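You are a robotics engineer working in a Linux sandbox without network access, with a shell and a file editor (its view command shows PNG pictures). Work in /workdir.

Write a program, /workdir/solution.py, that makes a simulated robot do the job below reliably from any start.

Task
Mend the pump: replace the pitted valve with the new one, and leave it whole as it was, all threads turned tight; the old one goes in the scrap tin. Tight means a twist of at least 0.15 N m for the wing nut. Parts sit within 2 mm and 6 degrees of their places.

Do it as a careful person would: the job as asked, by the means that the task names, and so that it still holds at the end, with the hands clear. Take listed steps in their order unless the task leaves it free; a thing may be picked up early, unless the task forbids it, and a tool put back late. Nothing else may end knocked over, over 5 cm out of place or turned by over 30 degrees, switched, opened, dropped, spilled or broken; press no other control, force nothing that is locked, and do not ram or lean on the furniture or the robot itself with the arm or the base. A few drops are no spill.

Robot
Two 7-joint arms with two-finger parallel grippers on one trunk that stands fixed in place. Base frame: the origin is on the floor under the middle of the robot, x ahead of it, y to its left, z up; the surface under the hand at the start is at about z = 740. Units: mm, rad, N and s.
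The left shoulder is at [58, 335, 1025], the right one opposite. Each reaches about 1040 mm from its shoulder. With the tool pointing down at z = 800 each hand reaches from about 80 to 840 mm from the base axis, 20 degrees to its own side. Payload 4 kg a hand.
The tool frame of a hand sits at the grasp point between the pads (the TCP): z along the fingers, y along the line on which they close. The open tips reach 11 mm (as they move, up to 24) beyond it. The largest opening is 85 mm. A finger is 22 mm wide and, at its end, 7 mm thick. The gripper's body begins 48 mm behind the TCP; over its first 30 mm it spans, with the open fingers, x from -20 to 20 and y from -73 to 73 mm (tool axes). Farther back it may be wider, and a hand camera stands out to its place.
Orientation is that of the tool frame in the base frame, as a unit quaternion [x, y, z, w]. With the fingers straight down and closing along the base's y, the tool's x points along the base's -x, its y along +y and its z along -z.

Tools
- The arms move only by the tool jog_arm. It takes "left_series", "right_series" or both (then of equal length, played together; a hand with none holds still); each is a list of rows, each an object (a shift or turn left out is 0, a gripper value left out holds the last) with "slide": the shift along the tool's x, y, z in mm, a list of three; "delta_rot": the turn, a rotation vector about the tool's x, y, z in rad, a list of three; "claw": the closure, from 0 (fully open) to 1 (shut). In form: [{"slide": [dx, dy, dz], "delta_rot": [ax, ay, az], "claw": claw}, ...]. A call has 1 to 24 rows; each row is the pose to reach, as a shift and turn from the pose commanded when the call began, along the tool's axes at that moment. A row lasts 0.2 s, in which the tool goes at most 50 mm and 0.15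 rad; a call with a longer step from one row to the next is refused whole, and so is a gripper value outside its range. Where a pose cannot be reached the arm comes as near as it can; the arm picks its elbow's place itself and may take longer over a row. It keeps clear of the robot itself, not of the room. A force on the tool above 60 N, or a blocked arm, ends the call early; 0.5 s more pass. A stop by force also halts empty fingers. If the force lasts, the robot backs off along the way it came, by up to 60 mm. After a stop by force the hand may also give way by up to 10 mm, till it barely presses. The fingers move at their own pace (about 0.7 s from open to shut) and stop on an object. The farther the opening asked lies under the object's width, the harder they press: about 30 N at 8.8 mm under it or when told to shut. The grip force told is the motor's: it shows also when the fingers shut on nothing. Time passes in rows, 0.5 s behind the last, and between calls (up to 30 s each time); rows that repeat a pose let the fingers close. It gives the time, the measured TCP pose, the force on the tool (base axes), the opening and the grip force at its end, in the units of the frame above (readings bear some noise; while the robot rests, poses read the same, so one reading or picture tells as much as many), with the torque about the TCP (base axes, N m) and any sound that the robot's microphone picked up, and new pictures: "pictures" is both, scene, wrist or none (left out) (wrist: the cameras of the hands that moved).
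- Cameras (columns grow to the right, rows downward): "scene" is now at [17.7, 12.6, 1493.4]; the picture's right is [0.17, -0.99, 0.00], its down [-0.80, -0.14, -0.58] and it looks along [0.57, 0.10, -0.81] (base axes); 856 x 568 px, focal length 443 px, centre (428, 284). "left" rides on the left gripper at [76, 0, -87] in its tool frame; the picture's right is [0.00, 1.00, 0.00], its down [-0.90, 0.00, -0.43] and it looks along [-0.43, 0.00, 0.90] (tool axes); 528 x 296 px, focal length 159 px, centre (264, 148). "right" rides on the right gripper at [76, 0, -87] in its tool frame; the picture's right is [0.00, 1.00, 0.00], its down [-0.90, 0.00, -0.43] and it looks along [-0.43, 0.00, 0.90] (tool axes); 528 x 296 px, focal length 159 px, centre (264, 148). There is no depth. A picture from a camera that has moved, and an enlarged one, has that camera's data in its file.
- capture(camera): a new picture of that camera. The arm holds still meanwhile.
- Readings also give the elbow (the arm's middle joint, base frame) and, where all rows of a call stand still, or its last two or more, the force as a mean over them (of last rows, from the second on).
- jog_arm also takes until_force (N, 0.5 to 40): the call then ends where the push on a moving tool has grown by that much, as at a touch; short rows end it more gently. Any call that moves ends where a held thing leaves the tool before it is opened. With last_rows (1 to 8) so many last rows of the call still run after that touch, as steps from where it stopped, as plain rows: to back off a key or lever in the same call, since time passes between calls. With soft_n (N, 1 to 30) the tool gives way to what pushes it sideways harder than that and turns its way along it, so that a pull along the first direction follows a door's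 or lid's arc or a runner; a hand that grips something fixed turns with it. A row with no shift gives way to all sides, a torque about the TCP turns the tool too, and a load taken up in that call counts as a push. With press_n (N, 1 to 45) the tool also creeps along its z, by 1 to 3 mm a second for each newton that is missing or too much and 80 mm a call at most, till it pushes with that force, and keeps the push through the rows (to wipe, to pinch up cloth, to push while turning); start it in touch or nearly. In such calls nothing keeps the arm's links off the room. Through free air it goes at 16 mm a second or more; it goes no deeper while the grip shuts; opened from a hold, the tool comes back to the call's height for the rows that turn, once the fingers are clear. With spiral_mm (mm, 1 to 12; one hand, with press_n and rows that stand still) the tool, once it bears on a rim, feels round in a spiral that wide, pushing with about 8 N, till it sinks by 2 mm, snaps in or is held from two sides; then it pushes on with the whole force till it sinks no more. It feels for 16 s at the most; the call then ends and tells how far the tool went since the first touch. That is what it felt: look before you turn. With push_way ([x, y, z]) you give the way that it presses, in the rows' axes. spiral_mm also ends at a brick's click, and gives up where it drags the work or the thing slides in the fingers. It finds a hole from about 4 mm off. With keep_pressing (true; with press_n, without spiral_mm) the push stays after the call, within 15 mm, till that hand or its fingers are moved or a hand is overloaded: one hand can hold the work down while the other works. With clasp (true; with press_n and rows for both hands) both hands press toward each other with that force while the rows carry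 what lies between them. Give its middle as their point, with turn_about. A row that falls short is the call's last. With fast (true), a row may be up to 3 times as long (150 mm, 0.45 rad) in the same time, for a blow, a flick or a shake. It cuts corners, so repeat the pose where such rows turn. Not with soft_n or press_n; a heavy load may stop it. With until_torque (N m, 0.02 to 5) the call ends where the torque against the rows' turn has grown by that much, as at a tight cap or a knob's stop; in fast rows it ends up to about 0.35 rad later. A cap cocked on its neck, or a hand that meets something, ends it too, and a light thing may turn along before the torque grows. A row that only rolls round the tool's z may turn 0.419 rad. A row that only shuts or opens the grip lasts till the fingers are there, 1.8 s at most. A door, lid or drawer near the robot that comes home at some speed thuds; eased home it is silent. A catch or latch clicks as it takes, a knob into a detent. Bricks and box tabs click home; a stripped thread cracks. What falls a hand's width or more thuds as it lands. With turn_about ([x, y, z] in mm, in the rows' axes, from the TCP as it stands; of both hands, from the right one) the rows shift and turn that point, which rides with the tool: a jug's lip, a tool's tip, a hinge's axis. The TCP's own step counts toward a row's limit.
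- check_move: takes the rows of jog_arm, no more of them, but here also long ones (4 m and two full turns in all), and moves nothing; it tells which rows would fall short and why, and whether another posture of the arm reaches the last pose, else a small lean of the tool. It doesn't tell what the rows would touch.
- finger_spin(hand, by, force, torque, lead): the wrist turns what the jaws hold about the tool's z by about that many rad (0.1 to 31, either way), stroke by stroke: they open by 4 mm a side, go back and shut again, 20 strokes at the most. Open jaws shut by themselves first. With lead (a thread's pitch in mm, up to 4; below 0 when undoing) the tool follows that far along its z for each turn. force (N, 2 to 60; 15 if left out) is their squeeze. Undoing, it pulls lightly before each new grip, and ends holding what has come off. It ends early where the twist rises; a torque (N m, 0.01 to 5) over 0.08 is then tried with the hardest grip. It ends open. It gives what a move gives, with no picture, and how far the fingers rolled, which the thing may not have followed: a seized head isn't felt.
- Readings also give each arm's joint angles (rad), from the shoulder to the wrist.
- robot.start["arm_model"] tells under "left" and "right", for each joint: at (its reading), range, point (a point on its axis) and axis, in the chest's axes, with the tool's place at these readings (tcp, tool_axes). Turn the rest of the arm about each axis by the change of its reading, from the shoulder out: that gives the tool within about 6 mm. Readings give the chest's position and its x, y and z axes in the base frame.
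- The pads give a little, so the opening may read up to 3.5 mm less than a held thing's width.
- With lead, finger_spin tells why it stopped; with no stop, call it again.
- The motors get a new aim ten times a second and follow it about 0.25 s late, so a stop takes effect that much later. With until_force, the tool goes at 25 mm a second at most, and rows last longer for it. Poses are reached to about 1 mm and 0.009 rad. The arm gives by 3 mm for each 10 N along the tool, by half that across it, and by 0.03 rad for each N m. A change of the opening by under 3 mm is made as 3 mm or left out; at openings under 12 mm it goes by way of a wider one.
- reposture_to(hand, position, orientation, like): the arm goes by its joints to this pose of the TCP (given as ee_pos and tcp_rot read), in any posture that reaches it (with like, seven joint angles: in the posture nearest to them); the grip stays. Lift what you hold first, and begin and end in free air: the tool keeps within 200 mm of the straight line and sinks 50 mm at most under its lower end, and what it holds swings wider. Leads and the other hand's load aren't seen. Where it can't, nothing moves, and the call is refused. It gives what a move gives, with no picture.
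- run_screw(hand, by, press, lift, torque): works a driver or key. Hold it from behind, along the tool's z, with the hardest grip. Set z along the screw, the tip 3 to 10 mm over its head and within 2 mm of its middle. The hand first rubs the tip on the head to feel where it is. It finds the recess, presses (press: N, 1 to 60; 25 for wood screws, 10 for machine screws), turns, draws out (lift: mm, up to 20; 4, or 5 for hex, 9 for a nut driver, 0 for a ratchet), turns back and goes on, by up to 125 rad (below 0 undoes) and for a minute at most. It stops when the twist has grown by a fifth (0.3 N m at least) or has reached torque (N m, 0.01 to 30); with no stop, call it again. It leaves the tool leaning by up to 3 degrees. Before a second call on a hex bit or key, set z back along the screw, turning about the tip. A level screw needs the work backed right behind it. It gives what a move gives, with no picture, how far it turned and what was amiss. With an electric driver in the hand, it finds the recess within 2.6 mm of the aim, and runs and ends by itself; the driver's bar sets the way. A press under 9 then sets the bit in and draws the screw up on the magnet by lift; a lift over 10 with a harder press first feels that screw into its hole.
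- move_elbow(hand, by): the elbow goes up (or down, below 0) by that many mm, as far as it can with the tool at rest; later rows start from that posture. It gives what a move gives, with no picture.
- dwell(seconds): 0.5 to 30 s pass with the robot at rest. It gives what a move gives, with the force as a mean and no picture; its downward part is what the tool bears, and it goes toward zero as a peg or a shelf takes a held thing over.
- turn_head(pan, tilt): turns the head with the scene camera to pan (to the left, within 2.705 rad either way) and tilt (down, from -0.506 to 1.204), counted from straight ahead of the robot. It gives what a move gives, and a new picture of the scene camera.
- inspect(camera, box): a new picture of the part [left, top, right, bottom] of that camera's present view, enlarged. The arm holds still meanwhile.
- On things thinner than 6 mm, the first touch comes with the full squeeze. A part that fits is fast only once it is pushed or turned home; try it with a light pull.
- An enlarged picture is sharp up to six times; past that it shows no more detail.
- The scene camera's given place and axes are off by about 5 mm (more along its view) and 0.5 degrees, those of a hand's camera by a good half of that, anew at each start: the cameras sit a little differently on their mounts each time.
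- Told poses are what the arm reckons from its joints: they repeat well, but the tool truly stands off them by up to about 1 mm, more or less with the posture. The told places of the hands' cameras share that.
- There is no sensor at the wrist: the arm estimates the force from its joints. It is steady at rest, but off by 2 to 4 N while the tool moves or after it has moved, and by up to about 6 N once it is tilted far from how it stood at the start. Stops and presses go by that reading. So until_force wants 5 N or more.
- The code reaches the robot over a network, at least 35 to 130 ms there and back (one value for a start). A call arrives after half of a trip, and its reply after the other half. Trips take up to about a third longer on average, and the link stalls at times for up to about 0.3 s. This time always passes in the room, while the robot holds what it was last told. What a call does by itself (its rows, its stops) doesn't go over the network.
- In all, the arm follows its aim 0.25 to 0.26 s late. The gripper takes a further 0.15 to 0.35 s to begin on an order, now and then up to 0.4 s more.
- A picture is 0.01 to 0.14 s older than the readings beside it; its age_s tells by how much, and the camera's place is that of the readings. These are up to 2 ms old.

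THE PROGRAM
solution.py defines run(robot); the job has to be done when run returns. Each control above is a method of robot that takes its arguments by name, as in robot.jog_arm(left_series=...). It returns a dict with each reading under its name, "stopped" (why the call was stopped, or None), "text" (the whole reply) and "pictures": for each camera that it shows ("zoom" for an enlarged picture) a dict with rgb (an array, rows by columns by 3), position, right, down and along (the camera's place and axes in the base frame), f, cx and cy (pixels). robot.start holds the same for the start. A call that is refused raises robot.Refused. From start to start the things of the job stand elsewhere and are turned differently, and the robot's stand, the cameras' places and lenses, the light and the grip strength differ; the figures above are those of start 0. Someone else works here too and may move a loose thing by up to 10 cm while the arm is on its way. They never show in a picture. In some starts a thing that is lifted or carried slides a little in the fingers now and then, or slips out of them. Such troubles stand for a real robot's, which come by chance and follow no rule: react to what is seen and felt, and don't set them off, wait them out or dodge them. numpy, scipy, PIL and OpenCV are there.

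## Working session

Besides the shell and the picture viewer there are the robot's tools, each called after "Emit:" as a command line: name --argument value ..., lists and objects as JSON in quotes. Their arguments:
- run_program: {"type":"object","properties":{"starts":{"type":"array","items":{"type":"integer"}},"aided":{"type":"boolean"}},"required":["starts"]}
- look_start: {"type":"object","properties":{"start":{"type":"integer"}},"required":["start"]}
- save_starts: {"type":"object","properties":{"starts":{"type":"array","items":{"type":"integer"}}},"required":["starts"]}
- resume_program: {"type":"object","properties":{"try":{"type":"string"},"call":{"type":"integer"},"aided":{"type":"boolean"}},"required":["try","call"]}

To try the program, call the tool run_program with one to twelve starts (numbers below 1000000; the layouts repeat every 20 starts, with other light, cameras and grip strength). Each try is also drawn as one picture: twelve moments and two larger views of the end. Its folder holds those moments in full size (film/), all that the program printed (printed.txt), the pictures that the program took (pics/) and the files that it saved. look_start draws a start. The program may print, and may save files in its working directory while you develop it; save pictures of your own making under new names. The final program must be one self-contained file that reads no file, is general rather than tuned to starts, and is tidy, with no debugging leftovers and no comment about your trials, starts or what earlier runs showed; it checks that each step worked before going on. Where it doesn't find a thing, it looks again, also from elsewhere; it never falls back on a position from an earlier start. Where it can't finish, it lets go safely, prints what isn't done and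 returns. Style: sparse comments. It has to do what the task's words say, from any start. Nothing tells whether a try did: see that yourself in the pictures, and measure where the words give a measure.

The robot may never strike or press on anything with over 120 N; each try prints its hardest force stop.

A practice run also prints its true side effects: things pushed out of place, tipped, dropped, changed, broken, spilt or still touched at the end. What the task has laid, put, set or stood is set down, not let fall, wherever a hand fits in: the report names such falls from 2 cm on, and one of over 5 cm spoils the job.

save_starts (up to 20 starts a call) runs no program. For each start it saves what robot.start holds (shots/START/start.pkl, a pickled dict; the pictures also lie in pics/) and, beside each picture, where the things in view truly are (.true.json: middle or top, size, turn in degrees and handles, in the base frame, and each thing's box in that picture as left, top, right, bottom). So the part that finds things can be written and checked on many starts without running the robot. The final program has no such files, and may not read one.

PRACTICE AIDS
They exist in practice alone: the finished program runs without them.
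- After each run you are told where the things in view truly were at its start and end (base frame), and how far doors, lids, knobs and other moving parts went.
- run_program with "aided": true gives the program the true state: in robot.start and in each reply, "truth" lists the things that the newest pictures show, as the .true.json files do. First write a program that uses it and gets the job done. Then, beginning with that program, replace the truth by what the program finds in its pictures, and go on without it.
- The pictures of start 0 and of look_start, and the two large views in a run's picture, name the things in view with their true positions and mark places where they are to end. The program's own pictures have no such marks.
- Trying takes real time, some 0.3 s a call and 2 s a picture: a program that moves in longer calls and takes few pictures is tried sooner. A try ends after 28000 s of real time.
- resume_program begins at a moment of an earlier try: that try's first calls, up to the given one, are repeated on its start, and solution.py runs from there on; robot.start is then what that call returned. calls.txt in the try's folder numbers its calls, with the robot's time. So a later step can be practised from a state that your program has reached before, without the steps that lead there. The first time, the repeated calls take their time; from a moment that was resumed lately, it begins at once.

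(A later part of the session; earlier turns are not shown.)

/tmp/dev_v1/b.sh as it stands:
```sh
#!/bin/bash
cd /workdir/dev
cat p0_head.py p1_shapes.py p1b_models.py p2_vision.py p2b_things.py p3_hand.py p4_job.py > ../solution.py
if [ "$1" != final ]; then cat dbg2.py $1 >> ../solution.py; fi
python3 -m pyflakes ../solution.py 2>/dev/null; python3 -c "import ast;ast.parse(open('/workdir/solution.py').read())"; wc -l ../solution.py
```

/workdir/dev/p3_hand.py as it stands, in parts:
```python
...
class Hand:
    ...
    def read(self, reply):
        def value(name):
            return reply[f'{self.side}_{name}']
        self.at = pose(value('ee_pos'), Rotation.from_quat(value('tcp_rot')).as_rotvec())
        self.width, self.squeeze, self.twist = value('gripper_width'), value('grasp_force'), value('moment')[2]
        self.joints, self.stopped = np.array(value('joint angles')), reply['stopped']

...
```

```bash
cd /workdir/dev; sed -n 1,370p p4_job.py
```

```text
# ---------------------------------------------------------------- the job

BOARD = 755.0
TRAVEL = 185
THREAD = 1.25 / (2 * PI)
SEEN, SURE = 0.45, 0.62
TIGHT = 0.75  # as read, which includes the wrist's own friction
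SLANT = -PI / 4
LEANS = (0, 0.35, 0.7, -0.35, -0.55, SLANT)
NUT_OPENING = 44

# Only a square pick fixes how the part sits in the fingers; any other just fetches it out of a corner.
Pick = namedtuple('Pick', 'at yaw lean width opening square')


def upright(hold):
    return abs(righting(hold)) < 0.2


def rightable(hold):
    return -0.6 < righting(hold) < 1.35


def standing_lean(hold):
    return float(np.clip(righting(hold), -0.6, 1.15))


class Job:
    def __init__(self, robot):
        self.robot = robot
        self.hands = [Hand(robot, 'left'), Hand(robot, 'right')]
        self.nuts = [Part(f'{side} wing nut', NUT, brass, shift(0, y, 114) @ spin(PI / 2), (6.5, 3.8, 15.9),
                          (17, 4, 34), PI, [(119, 90), (90, 90)]) for side, y in zip(('left', 'right'), STUDS)]
        self.bar = Part('clamp bar', BAR, black, shift(z=104) @ spin(PI / 2), (6, 3.6, 21.9), period=PI)
        self.vessel = Part('air vessel', VESSEL, copper, shift(z=56), (22, 8.5, 36), (22, 9.7, 36), lies=[(95, 0)])
        self.old, self.new = (Part(name, VALVE, tint, shift(z=43), (28, 5.8, 12), (15.5, 7, 26), 0, [(111, 0), (68, 0)])
                              for name, tint in (('pitted valve', teal), ('new valve', brass)))
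        self.new.seated = False
        self.parts = self.nuts + [self.bar, self.vessel, self.old, self.new]
        self.pump = Thing('pump', PUMP + PISTON, copper, 2 * PI, share=0.03, rise=1.5)
        self.pump.focus = np.array([(x, y, z) for x in (-35, 35) for y in (-52, 52) for z in (30, 125)])
        self.tin = Thing('scrap tin', TIN, blue, PI, share=0.5, rise=0)
        self.middle = np.array([570, 0, BOARD])
        self.scene_error = np.zeros(3)
        self.first_table = self.first_board = None
        self.bad_spots, self.bad_picks, self.troubled = [], [], False

    # ------------------------------------------------------------ what is where

    @property
    def holder(self):
        return next((hand for hand in self.hands if hand.part), None)

    @property
    def floor(self):
        return self.middle[2]

    def reseat(self):
        """Keeps the pump's body and the parts in it in step."""
        self.pump.body = PUMP + [piece for part in self.parts if part.seated for piece in placed(part.body, part.seat)]
        for part in self.parts:
            if part.seated and self.pump.pose is not None:
                part.pose = self.pump.pose @ part.seat

    def note(self, thing, M):
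        thing.pose = M
        if thing is self.pump:
            self.reseat()
        elif thing in self.parts:
            off = inv(self.pump.pose @ thing.seat) @ M
            thing.seated = (np.hypot(*off[:2, 3]) < 3 and -3 < off[2, 3] < (12 if thing in self.nuts else 3)
                            and tilt(off) < 0.15 and (thing is not self.bar or abs(off[1, 0]) < 0.1))

    def others(self, thing):
        bodies = [(part.body, part.pose) for part in self.parts
                  if part is not thing and not (thing is self.pump and part.seated)]
        bodies.append((PISTON if thing is self.pump else PUMP + PISTON, self.pump.pose))
        return [piece for body, M in bodies if M is not None for piece in placed(body, M)]

    def obstacles(self, but=None):
        return np.vstack([apply(thing.pose, thing.points) for thing in self.parts + [self.pump, self.tin]
                          if thing is not but and thing.pose is not None])

    def levels(self, thing):
        """Heights on which the thing may rest about where it is: the pump, its plate, the board or the table."""
        if thing not in self.parts:
            return [self.floor]
        if thing.centre[2] > self.floor + 45:
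            return thing.bottom(thing.pose) + np.array([-25, 0, 12])
        off_plate = (abs(apply(inv(self.pump.pose), thing.centre)[:2] - (30, 0)) - (85, 70)).max()
        return self.floor + np.array([10] if off_plate < -15 else [0, 10] if off_plate < 25 else [0, -13])

    def overview(self, middle, half):
        lens = self.robot.start['pictures']['scene']
        corners = middle + np.array([(x * half[0], y * half[1], 0) for x in (-1, 1) for y in (-1, 1)])
        picture = zoom(self.robot, 'scene', camera_of(lens), lens, corners)
        return Shot(picture, pose(-self.scene_error) @ camera_of(picture))

    def table_view(self):
        self.withdraw()
        return self.overview(np.array([570, 0, BOARD]), (280, 420))

    def board_view(self):
        return self.overview(self.middle, (200, 330))

    def examine(self, hand, thing, radius, any_way=False):
        """Best score and pose about where the thing should be."""
        self.reseat()
        sway = 0.1 if tilt(thing.pose) > 0.12 else 0
        if not sway:
            thing.pose = pose(thing.pose[:3, 3]) @ spin(heading(thing.pose[:3, 0]))
        focus = apply(thing.pose, thing.focus)
        shot, others = hand.look(np.vstack([focus + d for d in around(0, radius)])), self.others(thing)
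        slack = (4, 4, min(thing.rise, 2), sway, sway, 0.1 if thing.period or sway else 0)
        score, M = thing.follow(shot, radius, others, slack)
        if score < SURE and not thing.seated:
            return best([(score, M), thing.match(shot, thing.centre, radius + 10, others, self.levels(thing), any_way)])
        return score, M

    def see(self, hand, thing, radius=8):
        """Corrects the thing's pose, if it is still about there."""
        score, M = self.examine(hand, thing, radius)
        if score > SEEN or (thing is self.pump and score > 0.35 and gap(M[:3, 3], thing.pose[:3, 3]) < 4):
            self.note(thing, M)
            return True
        thing.seated = False
        return False

    def hover(self, point, *goals, yaw=0.0):
        """Brings a hand over a point, short of the cards behind the board. A held part is kept out of the view."""
        over = np.array([min(point[0], self.middle[0] + 170), point[1], self.floor + TRAVEL])
        hand = self.holder or self.hand_for(over, *goals)
        yaw = hand.across if yaw is None else yaw
        aside = apply(spin(yaw), (0, 45 if hand.part else 0, 0))
        over += min(aside, -aside, key=lambda d: gap(over + d, hand.shoulder))
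        self.travel(hand, hand.way_up(over, over[2])[1], yaw, None if hand.part else 56)
        return hand

    def hover_over(self, thing, *goals, yaw=None):
        if thing is self.pump:
            return self.hover(thing.pose[:3, 3], *goals, yaw=yaw)
        return self.hover(thing.centre, *goals)

    def visit(self, thing, *goals, yaw=None):
        """Brings a hand over a thing, wherever it has got to, and sees it from there."""
        for lost in (thing.pose is None, True):
            if lost:
                self.find(thing)
            hand = self.hover_over(thing, *goals, yaw=yaw)
            if self.see(hand, thing, 15):
                return hand
        raise Trouble(f'the {thing.name} is not to be made out')

    # ------------------------------------------------------------ searching

    def changes(self, part):
        """Poses of a part where its tint has turned up since the start, and in its seat."""
        shot = self.table_view()
        changed = np.linalg.norm(cv2.GaussianBlur(shot.lab - self.first_table.lab, (0, 0), 1.0), axis=2) > 8
        changed &= part.tint(*shot.hues)
        for other in self.parts:
            for M in (self.pump.pose @ other.seat, None if other is part else other.pose):
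                if M is not None:
                    changed &= ~silhouette(shot, apply(M, other.points), 4)
        seeds = [seed for seed in part.seeds(shot, changed, self.floor)
                 if -230 < seed[0] - self.middle[0] < 310 and abs(seed[1]) < 620]
        return [pose(seed - part.middle) for seed in seeds[:4]] + [self.pump.pose @ part.seat]

    def likenesses(self, thing, shot, near, most):
        """Poses on or by the board that look like the thing. Farther out stand other fittings."""
        found = thing.sightings(shot, near, self.others(thing), 3 * most)
        return [M for _, M in found if thing not in self.parts or abs(M[1, 3] - self.middle[1]) < 300][:most]

    def clues(self, thing):
        """Lists of poses that the thing may have, from ever more places."""
        if thing in self.parts:
            yield self.changes(thing)
        yield self.likenesses(thing, self.table_view(), self.middle, 4)
        for x, y in ((130, 0), (60, 160), (60, -160), (-90, 100), (-90, -100), (190, 160), (190, -160)):
            near = self.middle + (x, y, 0)
            yield self.likenesses(thing, self.hover(near).look(around(near, 140)), near, 2)

    def find(self, thing):
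        last = thing.pose if thing is self.pump else None
        thing.pose, thing.seated = last, False
        for clues in self.clues(thing):
            fits = [(0.0, HERE)]
            for M in clues:
                if best(fits)[0] < SURE:
                    fits.append(self.follow_up(thing, M))
            if best(fits)[0] > SEEN:
                return self.note(thing, best(fits)[1])
        raise Trouble(f'the {thing.name} is not to be found')

    def follow_up(self, thing, clue):
        last, thing.pose = thing.pose, clue
        try:
            score, M = self.examine(self.hover_over(thing), thing, 18, any_way=True)
        finally:
            thing.pose = last
        twins = [part for part in self.parts if part is not thing and part.body is thing.body and part.pose is not None]
        return score * all(np.linalg.norm(twin.centre - apply(M, thing.middle)) > 10 for twin in twins), M

    def survey(self):
        for hand in self.hands:
            for k in range(3):
                if not hand.calibrated:
                    hand.reposture(hand.home, (0.6 + 0.9 * k) * hand.sign)
                    hand.move(hand.home, width=85 - 15 * k)
                    hand.calibrate()
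        self.reseat()
        self.visit(self.pump)
        self.middle = self.pump.pose[:3, 3].copy()
        self.first_table, self.first_board = self.table_view(), self.board_view()
        shot = self.first_board
        score, M = self.pump.follow(shot, 25, self.others(self.pump), (8, 8, 0, 0, 0, 0.02))
        if score > 0.4:
            self.scene_error += M[:3, 3] - self.middle
            shot.camera = pose(self.middle - M[:3, 3]) @ shot.camera
        for thing in (self.tin, self.new):
            found = thing.sightings(shot, self.middle, self.others(thing))
            thing.pose = found[0][1] if found else None
        self.visit(self.new)

    # ------------------------------------------------------------ getting about

    def hand_for(self, *points):
        """The hand that reaches all the points best, or else the first of them."""
        def spare(hand):
            return min(hand.stretch(tool(point, 0)) for point in points)
        if max(map(spare, self.hands)) < 0:
            points = points[:1]
        return max(self.hands, key=lambda hand: spare(hand) + 25 * (spare(hand) > 10 and hand.away))

    def rise(self, hand):
        for point in hand.way_up(hand.place, self.floor + TRAVEL):
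            if point[2] > hand.place[2] + 2:
                hand.move(point)
        if abs(hand.lean) > 0.3:
            hand.move(lean=0)
        if hand.cramped:
            hand.move(hand.way_up(hand.place, self.floor + TRAVEL + 70)[1])
            hand.reposture(hand.place, hand.yaw)
        hand.lift_elbow()

    def withdraw(self, but=None):
        for hand in self.hands:
            if hand is not but and hand.away:
                self.rise(hand)
                hand.move(hand.home, 0.6 * hand.sign)

    def travel(self, hand, at, yaw, width=None, lean=0.0):
        """Up, across at a safe height, and down to a point."""
        self.withdraw(but=hand)
        if gap(at, hand.place) > 15 or abs(yaw - hand.yaw) > 0.2 or abs(lean - hand.lean) > 0.2:
            self.rise(hand)
            low, high = hand.way_up(at, self.floor + TRAVEL)
            hand.move(high, yaw, 0, width)
            if abs(lean) > 0.2:
                hand.move(lean=lean)
            elif gap(low, high) > 2:
                hand.move(low)
            if np.linalg.norm(hand.place - at) < 2:
                return
        hand.move(at, yaw, lean, width)

    # ------------------------------------------------------------ taking

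    def picks(self, hand, part):
        """All ways to take a loose part, each with how awkward it is."""
        M, points = part.pose, apply(part.pose, part.points)
        first = heading(M[:3, 0] if part.period and not part.lying else M[:3, 2])
        liked = 0.0 if part.centre[0] > self.middle[0] + 60 else hand.across
        for lean, (play, shy) in product(LEANS, ((PLAY, 0), (6, 0), (6, 4))):
            for yaw in hand.yaws(lean, first):
                frame = tool(part.centre, yaw, lean)
                closing, hold = abs(frame[:3, 1] @ M[:3, :3]), inv(frame) @ M
                square = closing[2] < 0.25 and (not part.period or closing[0 if part.lying else 1] > 0.95)
                if square:
                    height, depth, width = part.side if part.lying else part.grasp
                    contact = apply(M, (0, 0, height))
                    steps = 0 if part is self.old else (not upright(hold)) + (not rightable(hold))
                    cost = 10 * closing[2] + 10 * steps
                else:
                    x, y, _ = apply(inv(frame), points).T
                    y = y[abs(x) < 11]
                    depth, width, contact = 8, np.ptp(y), apply(frame, (0, (y.max() + y.min()) / 2, 0))
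                    cost = 28 + 3 * abs(np.sin(2 * (yaw - first)))
                # The pads' lowest corner is drawn in toward the contact till it clears the floor.
                corner = np.array([-8 * np.sign(lean), 0, depth])
                under = -frame[2, :3] @ corner
                spare = min(under, contact[2] - points[:, 2].min() - 0.7) - shy
                if spare > 1 and width + play < 85:
                    at = contact + frame[:3, :3] @ ((spare / under - 1) * corner + (0, 0, depth - fingertip(width)))
                    cost += abs(yaw - liked) + 8 * abs(lean) + shy + 0.6 * (PLAY - play)
                    yield cost, Pick(at, yaw, lean, width, width + play, square)

    def surroundings(self, part):
        """Points of all that stands round a part, and how far back the foot of the cards may be."""
        points = np.vstack([self.obstacles(but=part) - (0, 0, z) for z in (0, 15, 30, 60)])
        cards = max(apply(part.pose, part.points)[:, 0].max() + 3, self.middle[0] + 240)
        return points[points[:, 2] > part.bottom(part.pose) + 1], cards

    def choose(self, hand, part, picks):
        """The easiest pick that has room and is in reach, if any. Those like a failed one come last."""
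        (points, cards), rated = self.surroundings(part), []
        for cost, pick in sorted(picks, key=lambda p: p[0]):
            T, blocks = tool(*pick[:3]), gripper(pick.width, pick.opening)
            if hand.stretch(T) > 0 and sum(rating < cost - 6 for rating, _ in rated) < 6:
                x, _, z = apply(T, skeleton(blocks)).T
                room = min(clearance(T, blocks, points), (cards + 0.3 * (z - z.min()) - x).min(), 12)
                failed = sum(gap(pick.at, bad.at) < 15 and abs(wrap(pick.yaw - bad.yaw, PI)) < 0.5
                             for bad in self.bad_picks)
                if room > 0.8 and failed < 2:
                    rated.append((cost - room / 2 + 6 * (room < 2.5) + 12 * failed, pick))
        return next((pick for _, pick in sorted(rated, key=lambda r: r[0])
                     if not pick.lean or hand.reaches(*pick[:3], self.floor + TRAVEL)), None)

    def best_pick(self, hand, part):
        if part.seated:
            yaw, width = hand.wound(heading(self.pump.pose[:3, 0]) + hand.across), part.grasp.width
            return Pick(apply(part.pose, (0, 0, part.grasp.tcp)), yaw, 0.0, width, width + PLAY, True)
        pick = self.choose(hand, part, self.picks(hand, part))
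        if not pick:
            self.rake(hand, part)
            raise Trouble(f'the {part.name} had to be dragged into the open')
        return pick

    def rake(self, hand, part):
        """Drags a part that the fingers cannot get round away from its surroundings, under their shut tips."""
        points = apply(part.pose, part.points)
        top = np.append(part.centre[:2], points[:, 2].max())
        pick = self.choose(hand, part, [
            (8 * abs(lean) + abs(yaw) / 2, Pick(apply(tool(top, yaw, lean), (0, 0, -fingertip(0))), yaw, lean, 0, 0, False))
            for lean in LEANS for yaw in hand.yaws(lean)])
        if not pick:
            raise Trouble(f'the fingers cannot get at the {part.name}')
        around_it, cards = self.surroundings(part)
        tree = KDTree(around_it[:, :2])

        def room(way):
            shifted = [points + k * way for k in (0.2, 0.5, 1)]
            return sum(min(tree.query(P[:, :2])[0].min(), cards - P[:, 0].max(), 30) for P in shifted)

        way = max((apply(spin(a), (25, 0, 0)) for a in np.arange(16) * PI / 8), key=room)
        self.approach(hand, pick)
        hand.feel(pick.at - (0, 0, 20))
        hand.go(hand.place + way, step=4, touching=True, press_n=8)
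        hand.aim = hand.at
        self.rise(hand)

    def take(self, part, *goals):
        """Gets the part into a hand, if it can be into one that also reaches the goals."""
        if self.holder:
            return self.holder
        hand = None if part.seated else self.visit(part, *goals)
        if part.seated:
            hand = self.visit(self.pump, *goals)
        if part.seated and part in self.nuts:
            self.unscrew(hand, part)
        else:
            self.close_on(hand, part)
        self.lift(hand)
        return hand

    def lift(self, hand):
        start, part = hand.place, hand.part
        if hand.feel(start + (0, 0, 25), force=15) > 5 and hand.stopped and part:
            hand.go(start, step=5, touching=True)
            hand.release()
```

```bash
cd /workdir/dev; sed -n 370,700p p4_job.py
```

```text
            hand.release()
            raise Trouble(f'the {part.name} does not come up')
        self.rise(hand)

    def approach(self, hand, pick):
        height = max(pick.at[2] + 35, self.floor + 85)
        self.travel(hand, np.append(pick.at[:2], height), pick.yaw, pick.opening, pick.lean)

    def close_on(self, hand, part):
        self.approach(hand, self.best_pick(hand, part))
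        if not self.see(hand, part):
            raise Trouble(f'the {part.name} is not where it was')
        pick = self.best_pick(hand, part)
        self.approach(hand, pick)
        try:
            self.grip(hand, part, pick.at, pick.width, pick.square)
        except Trouble:
            self.bad_picks.append(pick)
            raise
        hand.clasp(part, pick.square)

    def grip(self, hand, part, at, width, square=True):
        if hand.feel(at, enough=2) > (4 if part.lying else 2):
            raise Trouble(f'something is in the way of the fingers at the {part.name}')
        hand.grip(0)
        self.check_width(hand, part, width, square)

    def check_width(self, hand, part, width, square=True):
        if not (width - 3.5 < hand.width < width + 3 if square else 1.5 < hand.width < width + 6):
            raise Trouble(f'the fingers did not close on the {part.name}')

    # ------------------------------------------------------------ setting down

    def free_spot(self, hand, lean, hold, reached_by):
        """A point of the bare board, and a yaw, that leave room for the part and the gripper."""
        part, blocks, points = hand.part, gripper(hand.span, hand.span + PLAY), self.obstacles()
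        held = np.vstack([apply(hold, part.points), skeleton(blocks)])
        taken = self.bad_spots + [other.centre for other in self.parts if other.pose is not None and not other.seated]
        for shot, margin in ((self.board_view(), 14), (self.first_board, 14), (self.first_board, 5)):
            grid, room = free_floor(shot, self.middle)
            grid, found = grid.reshape(-1, 3), []
            effort = np.linalg.norm(grid - self.middle, axis=1) + 0.6 * np.maximum(self.middle[0] - grid[:, 0], 0)
            for yaw in hand.yaws(lean) if abs(lean) > 0.2 else [hand.across]:
                T = part.resting(tool((0, 0, 0), yaw, lean) @ hold, np.zeros(3)) @ inv(hold)
                outline = apply(T, held)
                spare = room_for(outline[outline[:, 2] < 2.5 * margin], room).ravel()
                span = np.linalg.norm(grid + apply(T, (0, 0, -WRIST)) - hand.shoulder, axis=1)
                cost = effort - 8 * np.minimum(spare, 16) + 2 * np.maximum(420 - span, 0)
                cost[(spare < margin / 2) | (span < 340)] = np.inf
                for k in np.argsort(cost)[:np.isfinite(cost).sum()]:
                    there, later = pose(grid[k]) @ T, tool(grid[k] + (0, 0, part.grasp.tcp), yaw)
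                    if (all(gap(grid[k], point) > 40 + 2 * margin for point in taken)
                            and all(arm.stretch(shift(z=100) @ there) > 15 for arm in reached_by)
                            and all(clearance(M, blocks, points) > margin for M in (there, later))):
                        found.append((cost[k], yaw, grid[k], there[:3, 3]))
                        break
            for _, yaw, spot, at in sorted(found, key=lambda f: f[0]):
                if abs(lean) <= 0.2 or hand.reaches(at, yaw, lean, self.floor + TRAVEL):
                    return spot, yaw
        raise Trouble(f'there is no room for the {part.name}')

    def set_down(self, hand, spot, yaw, lean=None):
        """Lowers the held part onto a point, upright unless a lean is given, and tells whether it is seen there."""
        part = hand.part

        def landing():
            slope = standing_lean(hand.hold) if lean is None else lean
            return (part.resting(tool((0, 0, 0), yaw, slope) @ hand.hold, spot) @ inv(hand.hold))[:3, 3], slope

        at, slope = landing()
        self.travel(hand, at + (0, 0, 55), yaw, lean=slope)
        doubt = 5 if hand.square and hand.check_hold() else 20
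        at, slope = landing()
        hand.move(at + (0, 0, 40), yaw, slope)
        if hand.feel(at - (0, 0, doubt + 3), enough=doubt + 6, step=4) > 2 * doubt + 3:
            self.bad_spots.append(spot)
            raise Trouble(f'something is in the way of the {part.name}')
        self.let_go(hand)
        return self.see(hand, part)

    def let_go(self, hand):
        hand.release()
        hand.move(hand.place + (0, 0, 50))

    def put_on_board(self, hand, reached_by):
        """Stands the held part on the board. One that is held too far askew is laid ready to be taken at a slant."""
        part, angle = hand.part, righting(hand.hold)
        if hand.square and (rightable(hand.hold) or not part.side):
            return self.set_down(hand, *self.free_spot(hand, standing_lean(hand.hold), hand.hold, reached_by))
        if not hand.square or abs(angle) > 2.6:
            lean = 0.6 * np.sign(angle) * hand.square
            return self.set_down(hand, *self.free_spot(hand, lean, hand.hold, reached_by), lean)
        height, depth, width = part.side
        hold = shift(z=fingertip(width) - depth) @ pitch(PI - tilt(part.rests[1]) - SLANT) @ shift(z=-height)
        spot, yaw = self.free_spot(hand, SLANT, hold @ spin(PI / 2), [hand])
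        return self.set_down(hand, spot, yaw if angle > 0 else hand.wound(yaw + PI), 0.0)

    def lay_aside(self, part):
        for _ in range(5):
            hand = self.take(part)
            if self.put_on_board(hand, [hand]) and tilt(part.pose) < 0.2:
                return
        raise Trouble(f'the {part.name} does not stand on the board')

    def make_ready(self, part):
        if part.pose is None or part.lying:
            self.lay_aside(part)

    def bring(self, part, thing, height):
        """Gets the part into a hand that reaches over the thing, upright if that is the pump."""
        goal = thing.pose[:3, 3] + (0, 0, height)
        for _ in range(6):
            hand = self.take(part, goal)
            if thing is self.pump and not (hand.square and upright(hand.hold)):
                self.put_on_board(hand, [hand])
            elif hand.stretch(tool(goal, 0)) < 0:
                hand.square &= upright(hand.hold)
                self.put_on_board(hand, self.hands)
            else:
                return hand
        raise Trouble(f'the {part.name} cannot be brought to the {thing.name}')

    def scrap(self, part):
        if self.tin.pose is None:
            self.visit(self.tin)
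        hand = self.bring(part, self.tin, 100)
        self.visit(self.tin)
        if not self.set_down(hand, self.tin.pose[:3, 3] + (0, 0, 3), 0.0, 0.0):
            self.visit(part)
        self.visit(self.tin)
        if (abs(apply(inv(self.tin.pose), part.centre)) > (45, 38, 30)).any():
            raise Trouble(f'the {part.name} is not in the tin')

    # ------------------------------------------------------------ putting together

    def line_up(self, hand, part, yaw, above):
        """Holds the part upright over its seat, and gives the TCP's place with the part home."""
        self.visit(self.pump, yaw=yaw)
        if not (hand.square and hand.check_hold() and upright(hand.hold)):
            raise Trouble(f'the {part.name} has shifted in the fingers')
        seat, lean = self.pump.pose @ part.seat, righting(hand.hold)
        if part is self.bar:
            yaw = hand.wound(yaw + heading(seat[:3, 0]) - heading((tool((0, 0, 0), yaw) @ hand.hold)[:3, 0]))
        at = seat[:3, 3] - apply(tool((0, 0, 0), yaw, lean), hand.hold[:3, 3])
        hand.move(np.append(at[:2], max(hand.place[2], at[2] + above)), yaw, lean)
        hand.move(at + (0, 0, above), yaw, lean)
        return at

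    def put_in(self, part):
        hand = self.bring(part, self.pump, TRAVEL)
        at = self.line_up(hand, part, hand.across, 28)
        hand.feel(at - (0, 0, 7), enough=9, step=3)
        for radius, (x, y) in product((0.6, 1.2, 2.0, 3.0), ((1, 0), (-1, 1), (-1, -1), (1, -1), (0, 1))):
            if hand.at[2, 3] - at[2] > 2:
                hand.play([{'slide': [radius * x, radius * y, 0]}] * 2, touching=True, press_n=8)
                hand.aim[2, 3] = hand.at[2, 3]
        if not -5 < hand.at[2, 3] - at[2] < 2.5:
            raise Trouble(f'the {part.name} does not go home')
        self.let_go(hand)
        part.seated = True
        if not (self.see(hand, part, 4) and part.seated):
            raise Trouble(f'the {part.name} does not sit in its place')

    # ------------------------------------------------------------ wing nuts

    def see_nut(self, hand, nut):
        """Finds from close by how a nut sits on its stud."""
        self.reseat()
        seat, others = self.pump.pose @ nut.seat, self.others(nut)
        self.travel(hand, apply(seat, (0, 0, nut.grasp.tcp + 35)), hand.across, NUT_OPENING)
        shot = hand.look(around(apply(seat, nut.middle), 26))
        guesses = [seat @ shift(z=z) @ spin(a) for z in (0, 4, 8) for a in np.arange(0, PI, 0.2)]
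        score, M = best([(0.0, HERE)] + [nut.fit(M, shot, others, (1, 1, 2, 0, 0, 0.2))
                                         for M in search(NUT, guesses, shot, 2, others, 5)])
        if score < SEEN:
            nut.seated = nut.threaded = False
            raise Trouble(f'the {nut.name} is not on its stud')
        nut.pose, nut.undone = M, M[2, 3] - seat[2, 3]

    def grip_nut(self, hand, nut, way):
        """Grips a nut on its stud, ready to turn it anticlockwise (way 1) or clockwise (way -1)."""
        self.see_nut(hand, nut)
        start = hand.mid_yaw - way * (PI / 2 - 0.4)
        at = apply(nut.pose, (0, 0, nut.grasp.tcp))
        hand.move(np.append(at[:2], hand.place[2]), start + wrap(heading(nut.pose[:3, 0]) - start, PI))
        self.grip(hand, nut, at, nut.grasp.width)

    def regrip(self, hand, nut, way, at):
        """Lets go, turns back by half a turn, and grips again at the given place."""
        back = way * PI
        rows = [{'delta_rot': [0, 0, a], 'claw': 1 - NUT_OPENING / 85} for a in np.linspace(0, back, 9)]
        step = inv(hand.aim) @ tool(at, hand.yaw - back)
        rows.append({'slide': step[:3, 3].tolist(), 'delta_rot': [0, 0, back]})
        hand.play(rows + [{**rows[-1], 'claw': 1}], touching=True)
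        self.check_width(hand, nut, nut.grasp.width)

    def comes_off(self, hand):
        """Pulls lightly; only a free nut lets the hand follow."""
        before = hand.at[2, 3]
        hand.play([{'slide': [0, 0, -4]}], touching=True)
        if hand.at[2, 3] - before > 2.6:
            return True
        hand.play([{'slide': [0, 0, 4]}], touching=True)
        return False

    def unscrew(self, hand, nut):
        self.grip_nut(hand, nut, 1)
        at = hand.place
        for _ in range(24):
            angle = hand.mid_yaw + PI / 2 - hand.yaw
            hand.roll(angle)
            nut.undone += THREAD * angle
            at[2] += THREAD * angle
            if nut.undone > 5 and self.comes_off(hand):
                nut.pose = tool(hand.at[:3, 3], hand.yaw) @ inv(tool((0, 0, nut.grasp.tcp), 0))
                return hand.clasp(nut, True)
            self.regrip(hand, nut, 1, at)
        raise Trouble(f'the {nut.name} does not come off')

    def start_thread(self, nut):
        hand = self.bring(nut, self.pump, TRAVEL)
        at = self.line_up(hand, nut, hand.mid_yaw + PI / 2 + 1.1, 16)
        hand.feel(at + (0, 0, 3), enough=7, step=2)
        if not 5 < hand.at[2, 3] - at[2] < 11:
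            raise Trouble(f'the {nut.name} did not meet its stud')
        hand.play([{'slide': [0, 0, 2]}], touching=True)
        hand.swing(hand.mid_yaw - PI / 2 - hand.yaw, apply(hand.aim, hand.hold[:3, 3]))
        hand.play([{'slide': [0, 0, -1]}], touching=True)
        if self.comes_off(hand):
            raise Trouble(f'the {nut.name} did not catch the thread')
        self.let_go(hand)
        nut.seated = nut.threaded = True
        return hand

    def snug(self, hand, nut):
        """Creeps on while the twist is up; tells whether it gets tight, or so hard that the wings part the fingers."""
        twists = []
        while len(twists) < 20 and hand.can_turn_to(hand.yaw) and (len(twists) < 4 or max(twists[-4:]) > 0.36):
            hand.roll(-0.04)
            twists.append(hand.twist)
            if len(twists) > 1 and min(twists[-2:]) >= (TIGHT if hand.width < nut.grasp.width + 1 else TIGHT / 2):
                return True
        return False

    def run_down(self, hand, nut):
        at, end = hand.place, hand.mid_yaw - PI / 2
        for _ in range(24):
            start = hand.yaw
            for _ in range(12):
                if hand.yaw > end + 0.05:
                    free = hand.roll(end - hand.yaw, 0.4 if nut.undone > 2.5 else 0.2, until_torque=0.35)
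                    if not free and self.snug(hand, nut):
                        return True
            nut.undone -= THREAD * (start - hand.yaw)
            at[2] = max(at[2] - THREAD * (start - hand.yaw), (self.pump.pose @ nut.seat)[2, 3] + nut.grasp.tcp)
            self.regrip(hand, nut, -1, at)
        return False

    def screw_on(self, nut):
        hand = self.visit(self.pump) if nut.threaded else self.start_thread(nut)
        self.grip_nut(hand, nut, -1)
        tight = self.run_down(hand, nut)
        hand.grip(NUT_OPENING)
        self.rise(hand)
        self.see_nut(hand, nut)
        if nut.undone > 2.5:
            nut.threaded = False
            raise Trouble(f'the {nut.name} has not gone down to the bar')
        if not tight:
            raise Trouble(f'the {nut.name} does not get tight')

    # ------------------------------------------------------------ the whole

    def recover(self):
        for hand in self.hands:
            if not hand.part and hand.squeeze > 5:
                hand.grip(min(hand.width + PLAY, 85))
            if hand.away and hand.place[2] < self.floor + TRAVEL - 20:
                self.lift(hand)

    def attempt(self, step, *parts):
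        for _ in range(8):
            try:
                if self.troubled:
                    self.recover()
                step(*parts)
                self.troubled = False
                return True
            except (Trouble, self.robot.Refused) as trouble:
                print(f'Trouble: {trouble}.')
                self.troubled = True
        return False

    def empty_hands(self):
        hand = self.holder
        if hand:
            hand.square = False
            self.put_on_board(hand, [hand])

    def lower_anywhere(self):
        hand = self.holder
        if hand:
            hand.feel(np.append(hand.place[:2], self.floor))
            self.let_go(hand)

    def work(self):
        steps = [('find the pump and its parts', self.survey), ('stand the new valve up', self.make_ready, self.new)]
        steps += [(f'take the {part.name} off', self.lay_aside, part) for part in self.nuts + [self.bar, self.vessel]]
        steps += [('put the pitted valve in the scrap tin', self.scrap, self.old)]
        steps += [(f'fit the {part.name}', self.put_in, part) for part in (self.new, self.vessel, self.bar)]
        steps += [(f'tighten the {nut.name}', self.screw_on, nut) for nut in self.nuts]
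        while steps and self.attempt(*steps[0][1:]):
            steps.pop(0)
        if self.holder and not self.attempt(self.empty_hands):
            self.attempt(self.lower_anywhere)
        left = [step[0] for step in steps] + ([] if self.attempt(self.withdraw) else ['take the hands away'])
        print('Not done: ' + '; '.join(left) + '.' if left else 'The pump is mended.')


def run(robot):
    Job(robot).work()
```

```bash
cd /workdir/dev; python3 - <<'E'
import re
s=open('p4_job.py').read()
old="""                    cost = 10 * closing[2] + 10 * steps
                else:
"""
new="""                    cost = 10 * closing[2] + 10 * steps
                elif part is self.bar and closing[0] > 0.25:
                    continue
                else:
"""
assert old in s
open('p4_job.py','w').write(s.replace(old,new))
E
./b.sh; cat /tmp/p1.py 2>/dev/null | head -60; cat x5.py; cat m1.py; cat w.py
```

```text
1652 ../solution.py
exec(open('/workdir/dev/m1.py').read())
class Rb:
    start = pickle.load(open('/workdir/shots/0/start.pkl','rb'))
    class Refused(Exception): pass
    def check_move(self, **k): return dict(text='ok')
job = Job(Rb())
job.pump.pose = shift(515, 50, 755); job.middle = job.pump.pose[:3,3].copy(); job.reseat()
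job.tin.pose = shift(580,-125,755) @ spin(PI/2)
def t(part, rest, head, xy, z=0):
    part.seated = False
    part.pose = part.resting(spin(head) @ part.rests[rest], job.middle + (*xy, z))
    hand = job.hand_for(part.centre + (0,0,150))
    t0 = time.process_time()
    try:
        p = job.best_pick(hand, part)
        T = tool(*p[:3]); h = inv(T) @ part.pose
        lo = apply(T, cloud(pads(p.width)))[:,2].min() - part.bottom(part.pose)
        print('%-14s r%d h%5.2f %-12s %-5s at %s yaw %5.2f lean %5.2f w %4.1f sq %d right %5.2f padlow %.1f cpu %.1f' % (part.name, rest, head, xy, hand.side, p.at - part.centre, p.yaw, p.lean, p.opening - p.width, p.square, righting(h), lo, time.process_time()-t0))
    except Trouble as e: print(part.name, rest, head, xy, e)
    part.pose = None
for part in (job.nuts[0], job.bar, job.vessel, job.new):
    for rest in range(len(part.rests)):
        for head in (0, 1.57, 3.14, 0.8):
            for xy, z in (((-90, 30),0), ((100, 160),0), ((266, 100),-13), ((-38, 30), 10), ((50,-45),10)):
                if part is job.bar and z == 10: continue
                if head == 0.8 and rest == 0 and not part.period: continue
                t(part, rest, head, xy, z)
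def experiment(robot):
    job = Job(robot)
    rng = np.random.default_rng(int(abs(sum(robot.start['left_ee_pos']) * 10 + sum(robot.start['right_ee_pos']) * 10)))
    job.attempt(job.survey)
    mid = job.under(job.pump)
    def wide(tag, **kw):
        for hand in job.hands: job.park(hand)
        shot = job.overview(mid + (20, 0, 0), (300, 520)); shot.rec.update(tag=tag, **kw)
        shot.rec['known'] = [(t.name, t.pose, getattr(t, 'seated', None)) for t in job.parts + [job.pump, job.tin]]
    wide('first')
    taken = []
    for part in job.nuts + [job.bar, job.vessel, job.old, job.new]:
        try:
            hand = job.visit(job.pump if part.seated else part)
            if part in job.nuts: job.unscrew(hand, part)
            else: job.close_on(hand, part)
            hand.feel(hand.place + (0, 0, 25), force=15)
            mode = rng.choice(3, p=[0.5, 0.25, 0.25])
            top = np.append(hand.place[:2], 940)
            goal = top
            if mode:
                hand.move(top)
                a = rng.uniform(0, 2 * PI)
                goal = top + np.array([-abs(np.cos(a)), np.sin(a), 0]) * (50 if mode == 1 else 140)
                if part is job.new: goal = np.append(mid[:2] + rng.normal(0, 15, 2), 940)
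            n = 5
            rows = [row(inv(hand.aim) @ tool(hand.place + (goal - hand.place) * (k + 1) / n, hand.yaw), part.grasp.opening if k >= (3 if part is job.new and mode else 1) else None) for k in range(n)]
            hand.drop()
            hand.play(rows)
            robot.dwell(seconds=3)
            near = job.under(part)
            part.pose = None
            job.reseat()
            wide('after', part=part.name, near=near, mode=mode)
            key = part.name.replace('left ', '').replace('right ', '')
            T = [t for t in D['truth'] if t['name'] == key and all(gap(t['centre'], p) > 8 for p in taken)
                 and not (part is job.nuts[0] and gap(t['centre'], job.nuts[1].centre) < 4 and t['centre'][2] > 870)]
            c = np.array(T[0]['centre']) if T else mid + (30, 0, 20)
            if key == 'wing nut': taken.append(c)
            builtins.print('DROP', part.name, mode, c - mid if T else 'unseen', T and (T[0].get('yaw'), T[0].get('tilt')))
            over = np.append(np.minimum(c[:2], (mid[0] + 170, 9e9)) + rng.normal(0, 10, 2), 940)
            hand = job.hand_for(over)
            job.travel(hand, hand.way_up(over, 940)[1], 0.0, 70)
            for tag, half in (('near', 45), ('wide', 130)):
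                hand.look(around(c + rng.normal(0, 5, 3), half)).rec.update(tag=tag, part=part.name, c=c)
            job.travel(hand, hand.way_up(over, 940)[1], hand.across, 70) if c[0] < mid[0] + 120 else None
            hand.look(around(c + rng.normal(0, 5, 3), 45)).rec.update(tag='side', part=part.name, c=c)
        except Trouble as e:
            builtins.print('TROUBLE', part.name, e)
            if job.holder: job.holder.drop()
            job.recover()
            part.seated, part.pose = False, None
import sys, pickle, glob, json, time
sys.path.insert(0, '/workdir/dev')
exec(''.join(open('/workdir/dev/%s.py' % n).read() for n in ('p0_head', 'p1_shapes', 'p1b_models', 'p2_vision', 'p2b_things', 'p3_hand', 'p4_job')))
from tile import tile
np.set_printoptions(suppress=True, precision=2, linewidth=200)
BODY = {'left wing nut': NUT, 'right wing nut': NUT, 'clamp bar': BAR, 'air vessel': VESSEL, 'pitted valve': VALVE, 'new valve': VALVE, 'pump': PUMP, 'scrap tin': TIN}
def load(d):
    out = []
    for s in pickle.load(open('/workdir/runs/' + d.split('/')[-1] + '/shots.pkl', 'rb')):
        scr = placed(pads(s['w']) + knuckles(s['w']), s['at']) if 'at' in s else []
        s['pic'] = dict(rgb=cv2.imdecode(s['png'], 1), f=s['f'], cx=s['centre'][0] + .5, cy=s['centre'][1] + .5)
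        s['make'] = lambda s=s, scr=scr: Shot(s['pic'], s['camera'], scr)
        out.append(s)
    return out
def by_call(d, c): return min(load(d), key=lambda s: abs(s['call'] - c))
def draw(shot, items, k=2, others=()):
    im = cv2.resize(shot.rgb[..., ::-1].copy(), None, fx=k, fy=k, interpolation=cv2.INTER_CUBIC)
    for i, (body, M) in enumerate(items):
        if np.allclose(M, HERE): continue
        P, uv, n = shot.outline(body, M, others, spacing=4)
        for u, v in (uv + 0.5) * k - 0.5:
            cv2.circle(im, (int(round(u * 16)), int(round(v * 16))), 16, [(255, 0, 0), (0, 0, 255), (255, 0, 255), (255, 255, 0)][i % 4], -1, cv2.LINE_AA, 4)
    return im
# python3 dev/w.py COLS run:call,call run:call ... -> pics/t.png
exec(open('/workdir/dev/m1.py').read())
ims, lab = [], []
for a in sys.argv[2:]:
    d, calls = a.split(':'); S = load(d)
    for c in calls.split(','):
        raw = c.endswith('r'); c = int(c.rstrip('r'))
        s = min(S, key=lambda s: abs(s['call'] - c))
        ims.append(draw(s['make'](), [] if raw else [(BODY[n], M) for n, _, M in s['fits']])); lab.append('%s %d %s' % (d, s['call'], ' '.join('%.2f' % f[1] for f in s['fits'])))
tile(ims, int(sys.argv[1]), '/workdir/pics/t.png', labels=lab, w=1800 // int(sys.argv[1]))
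```

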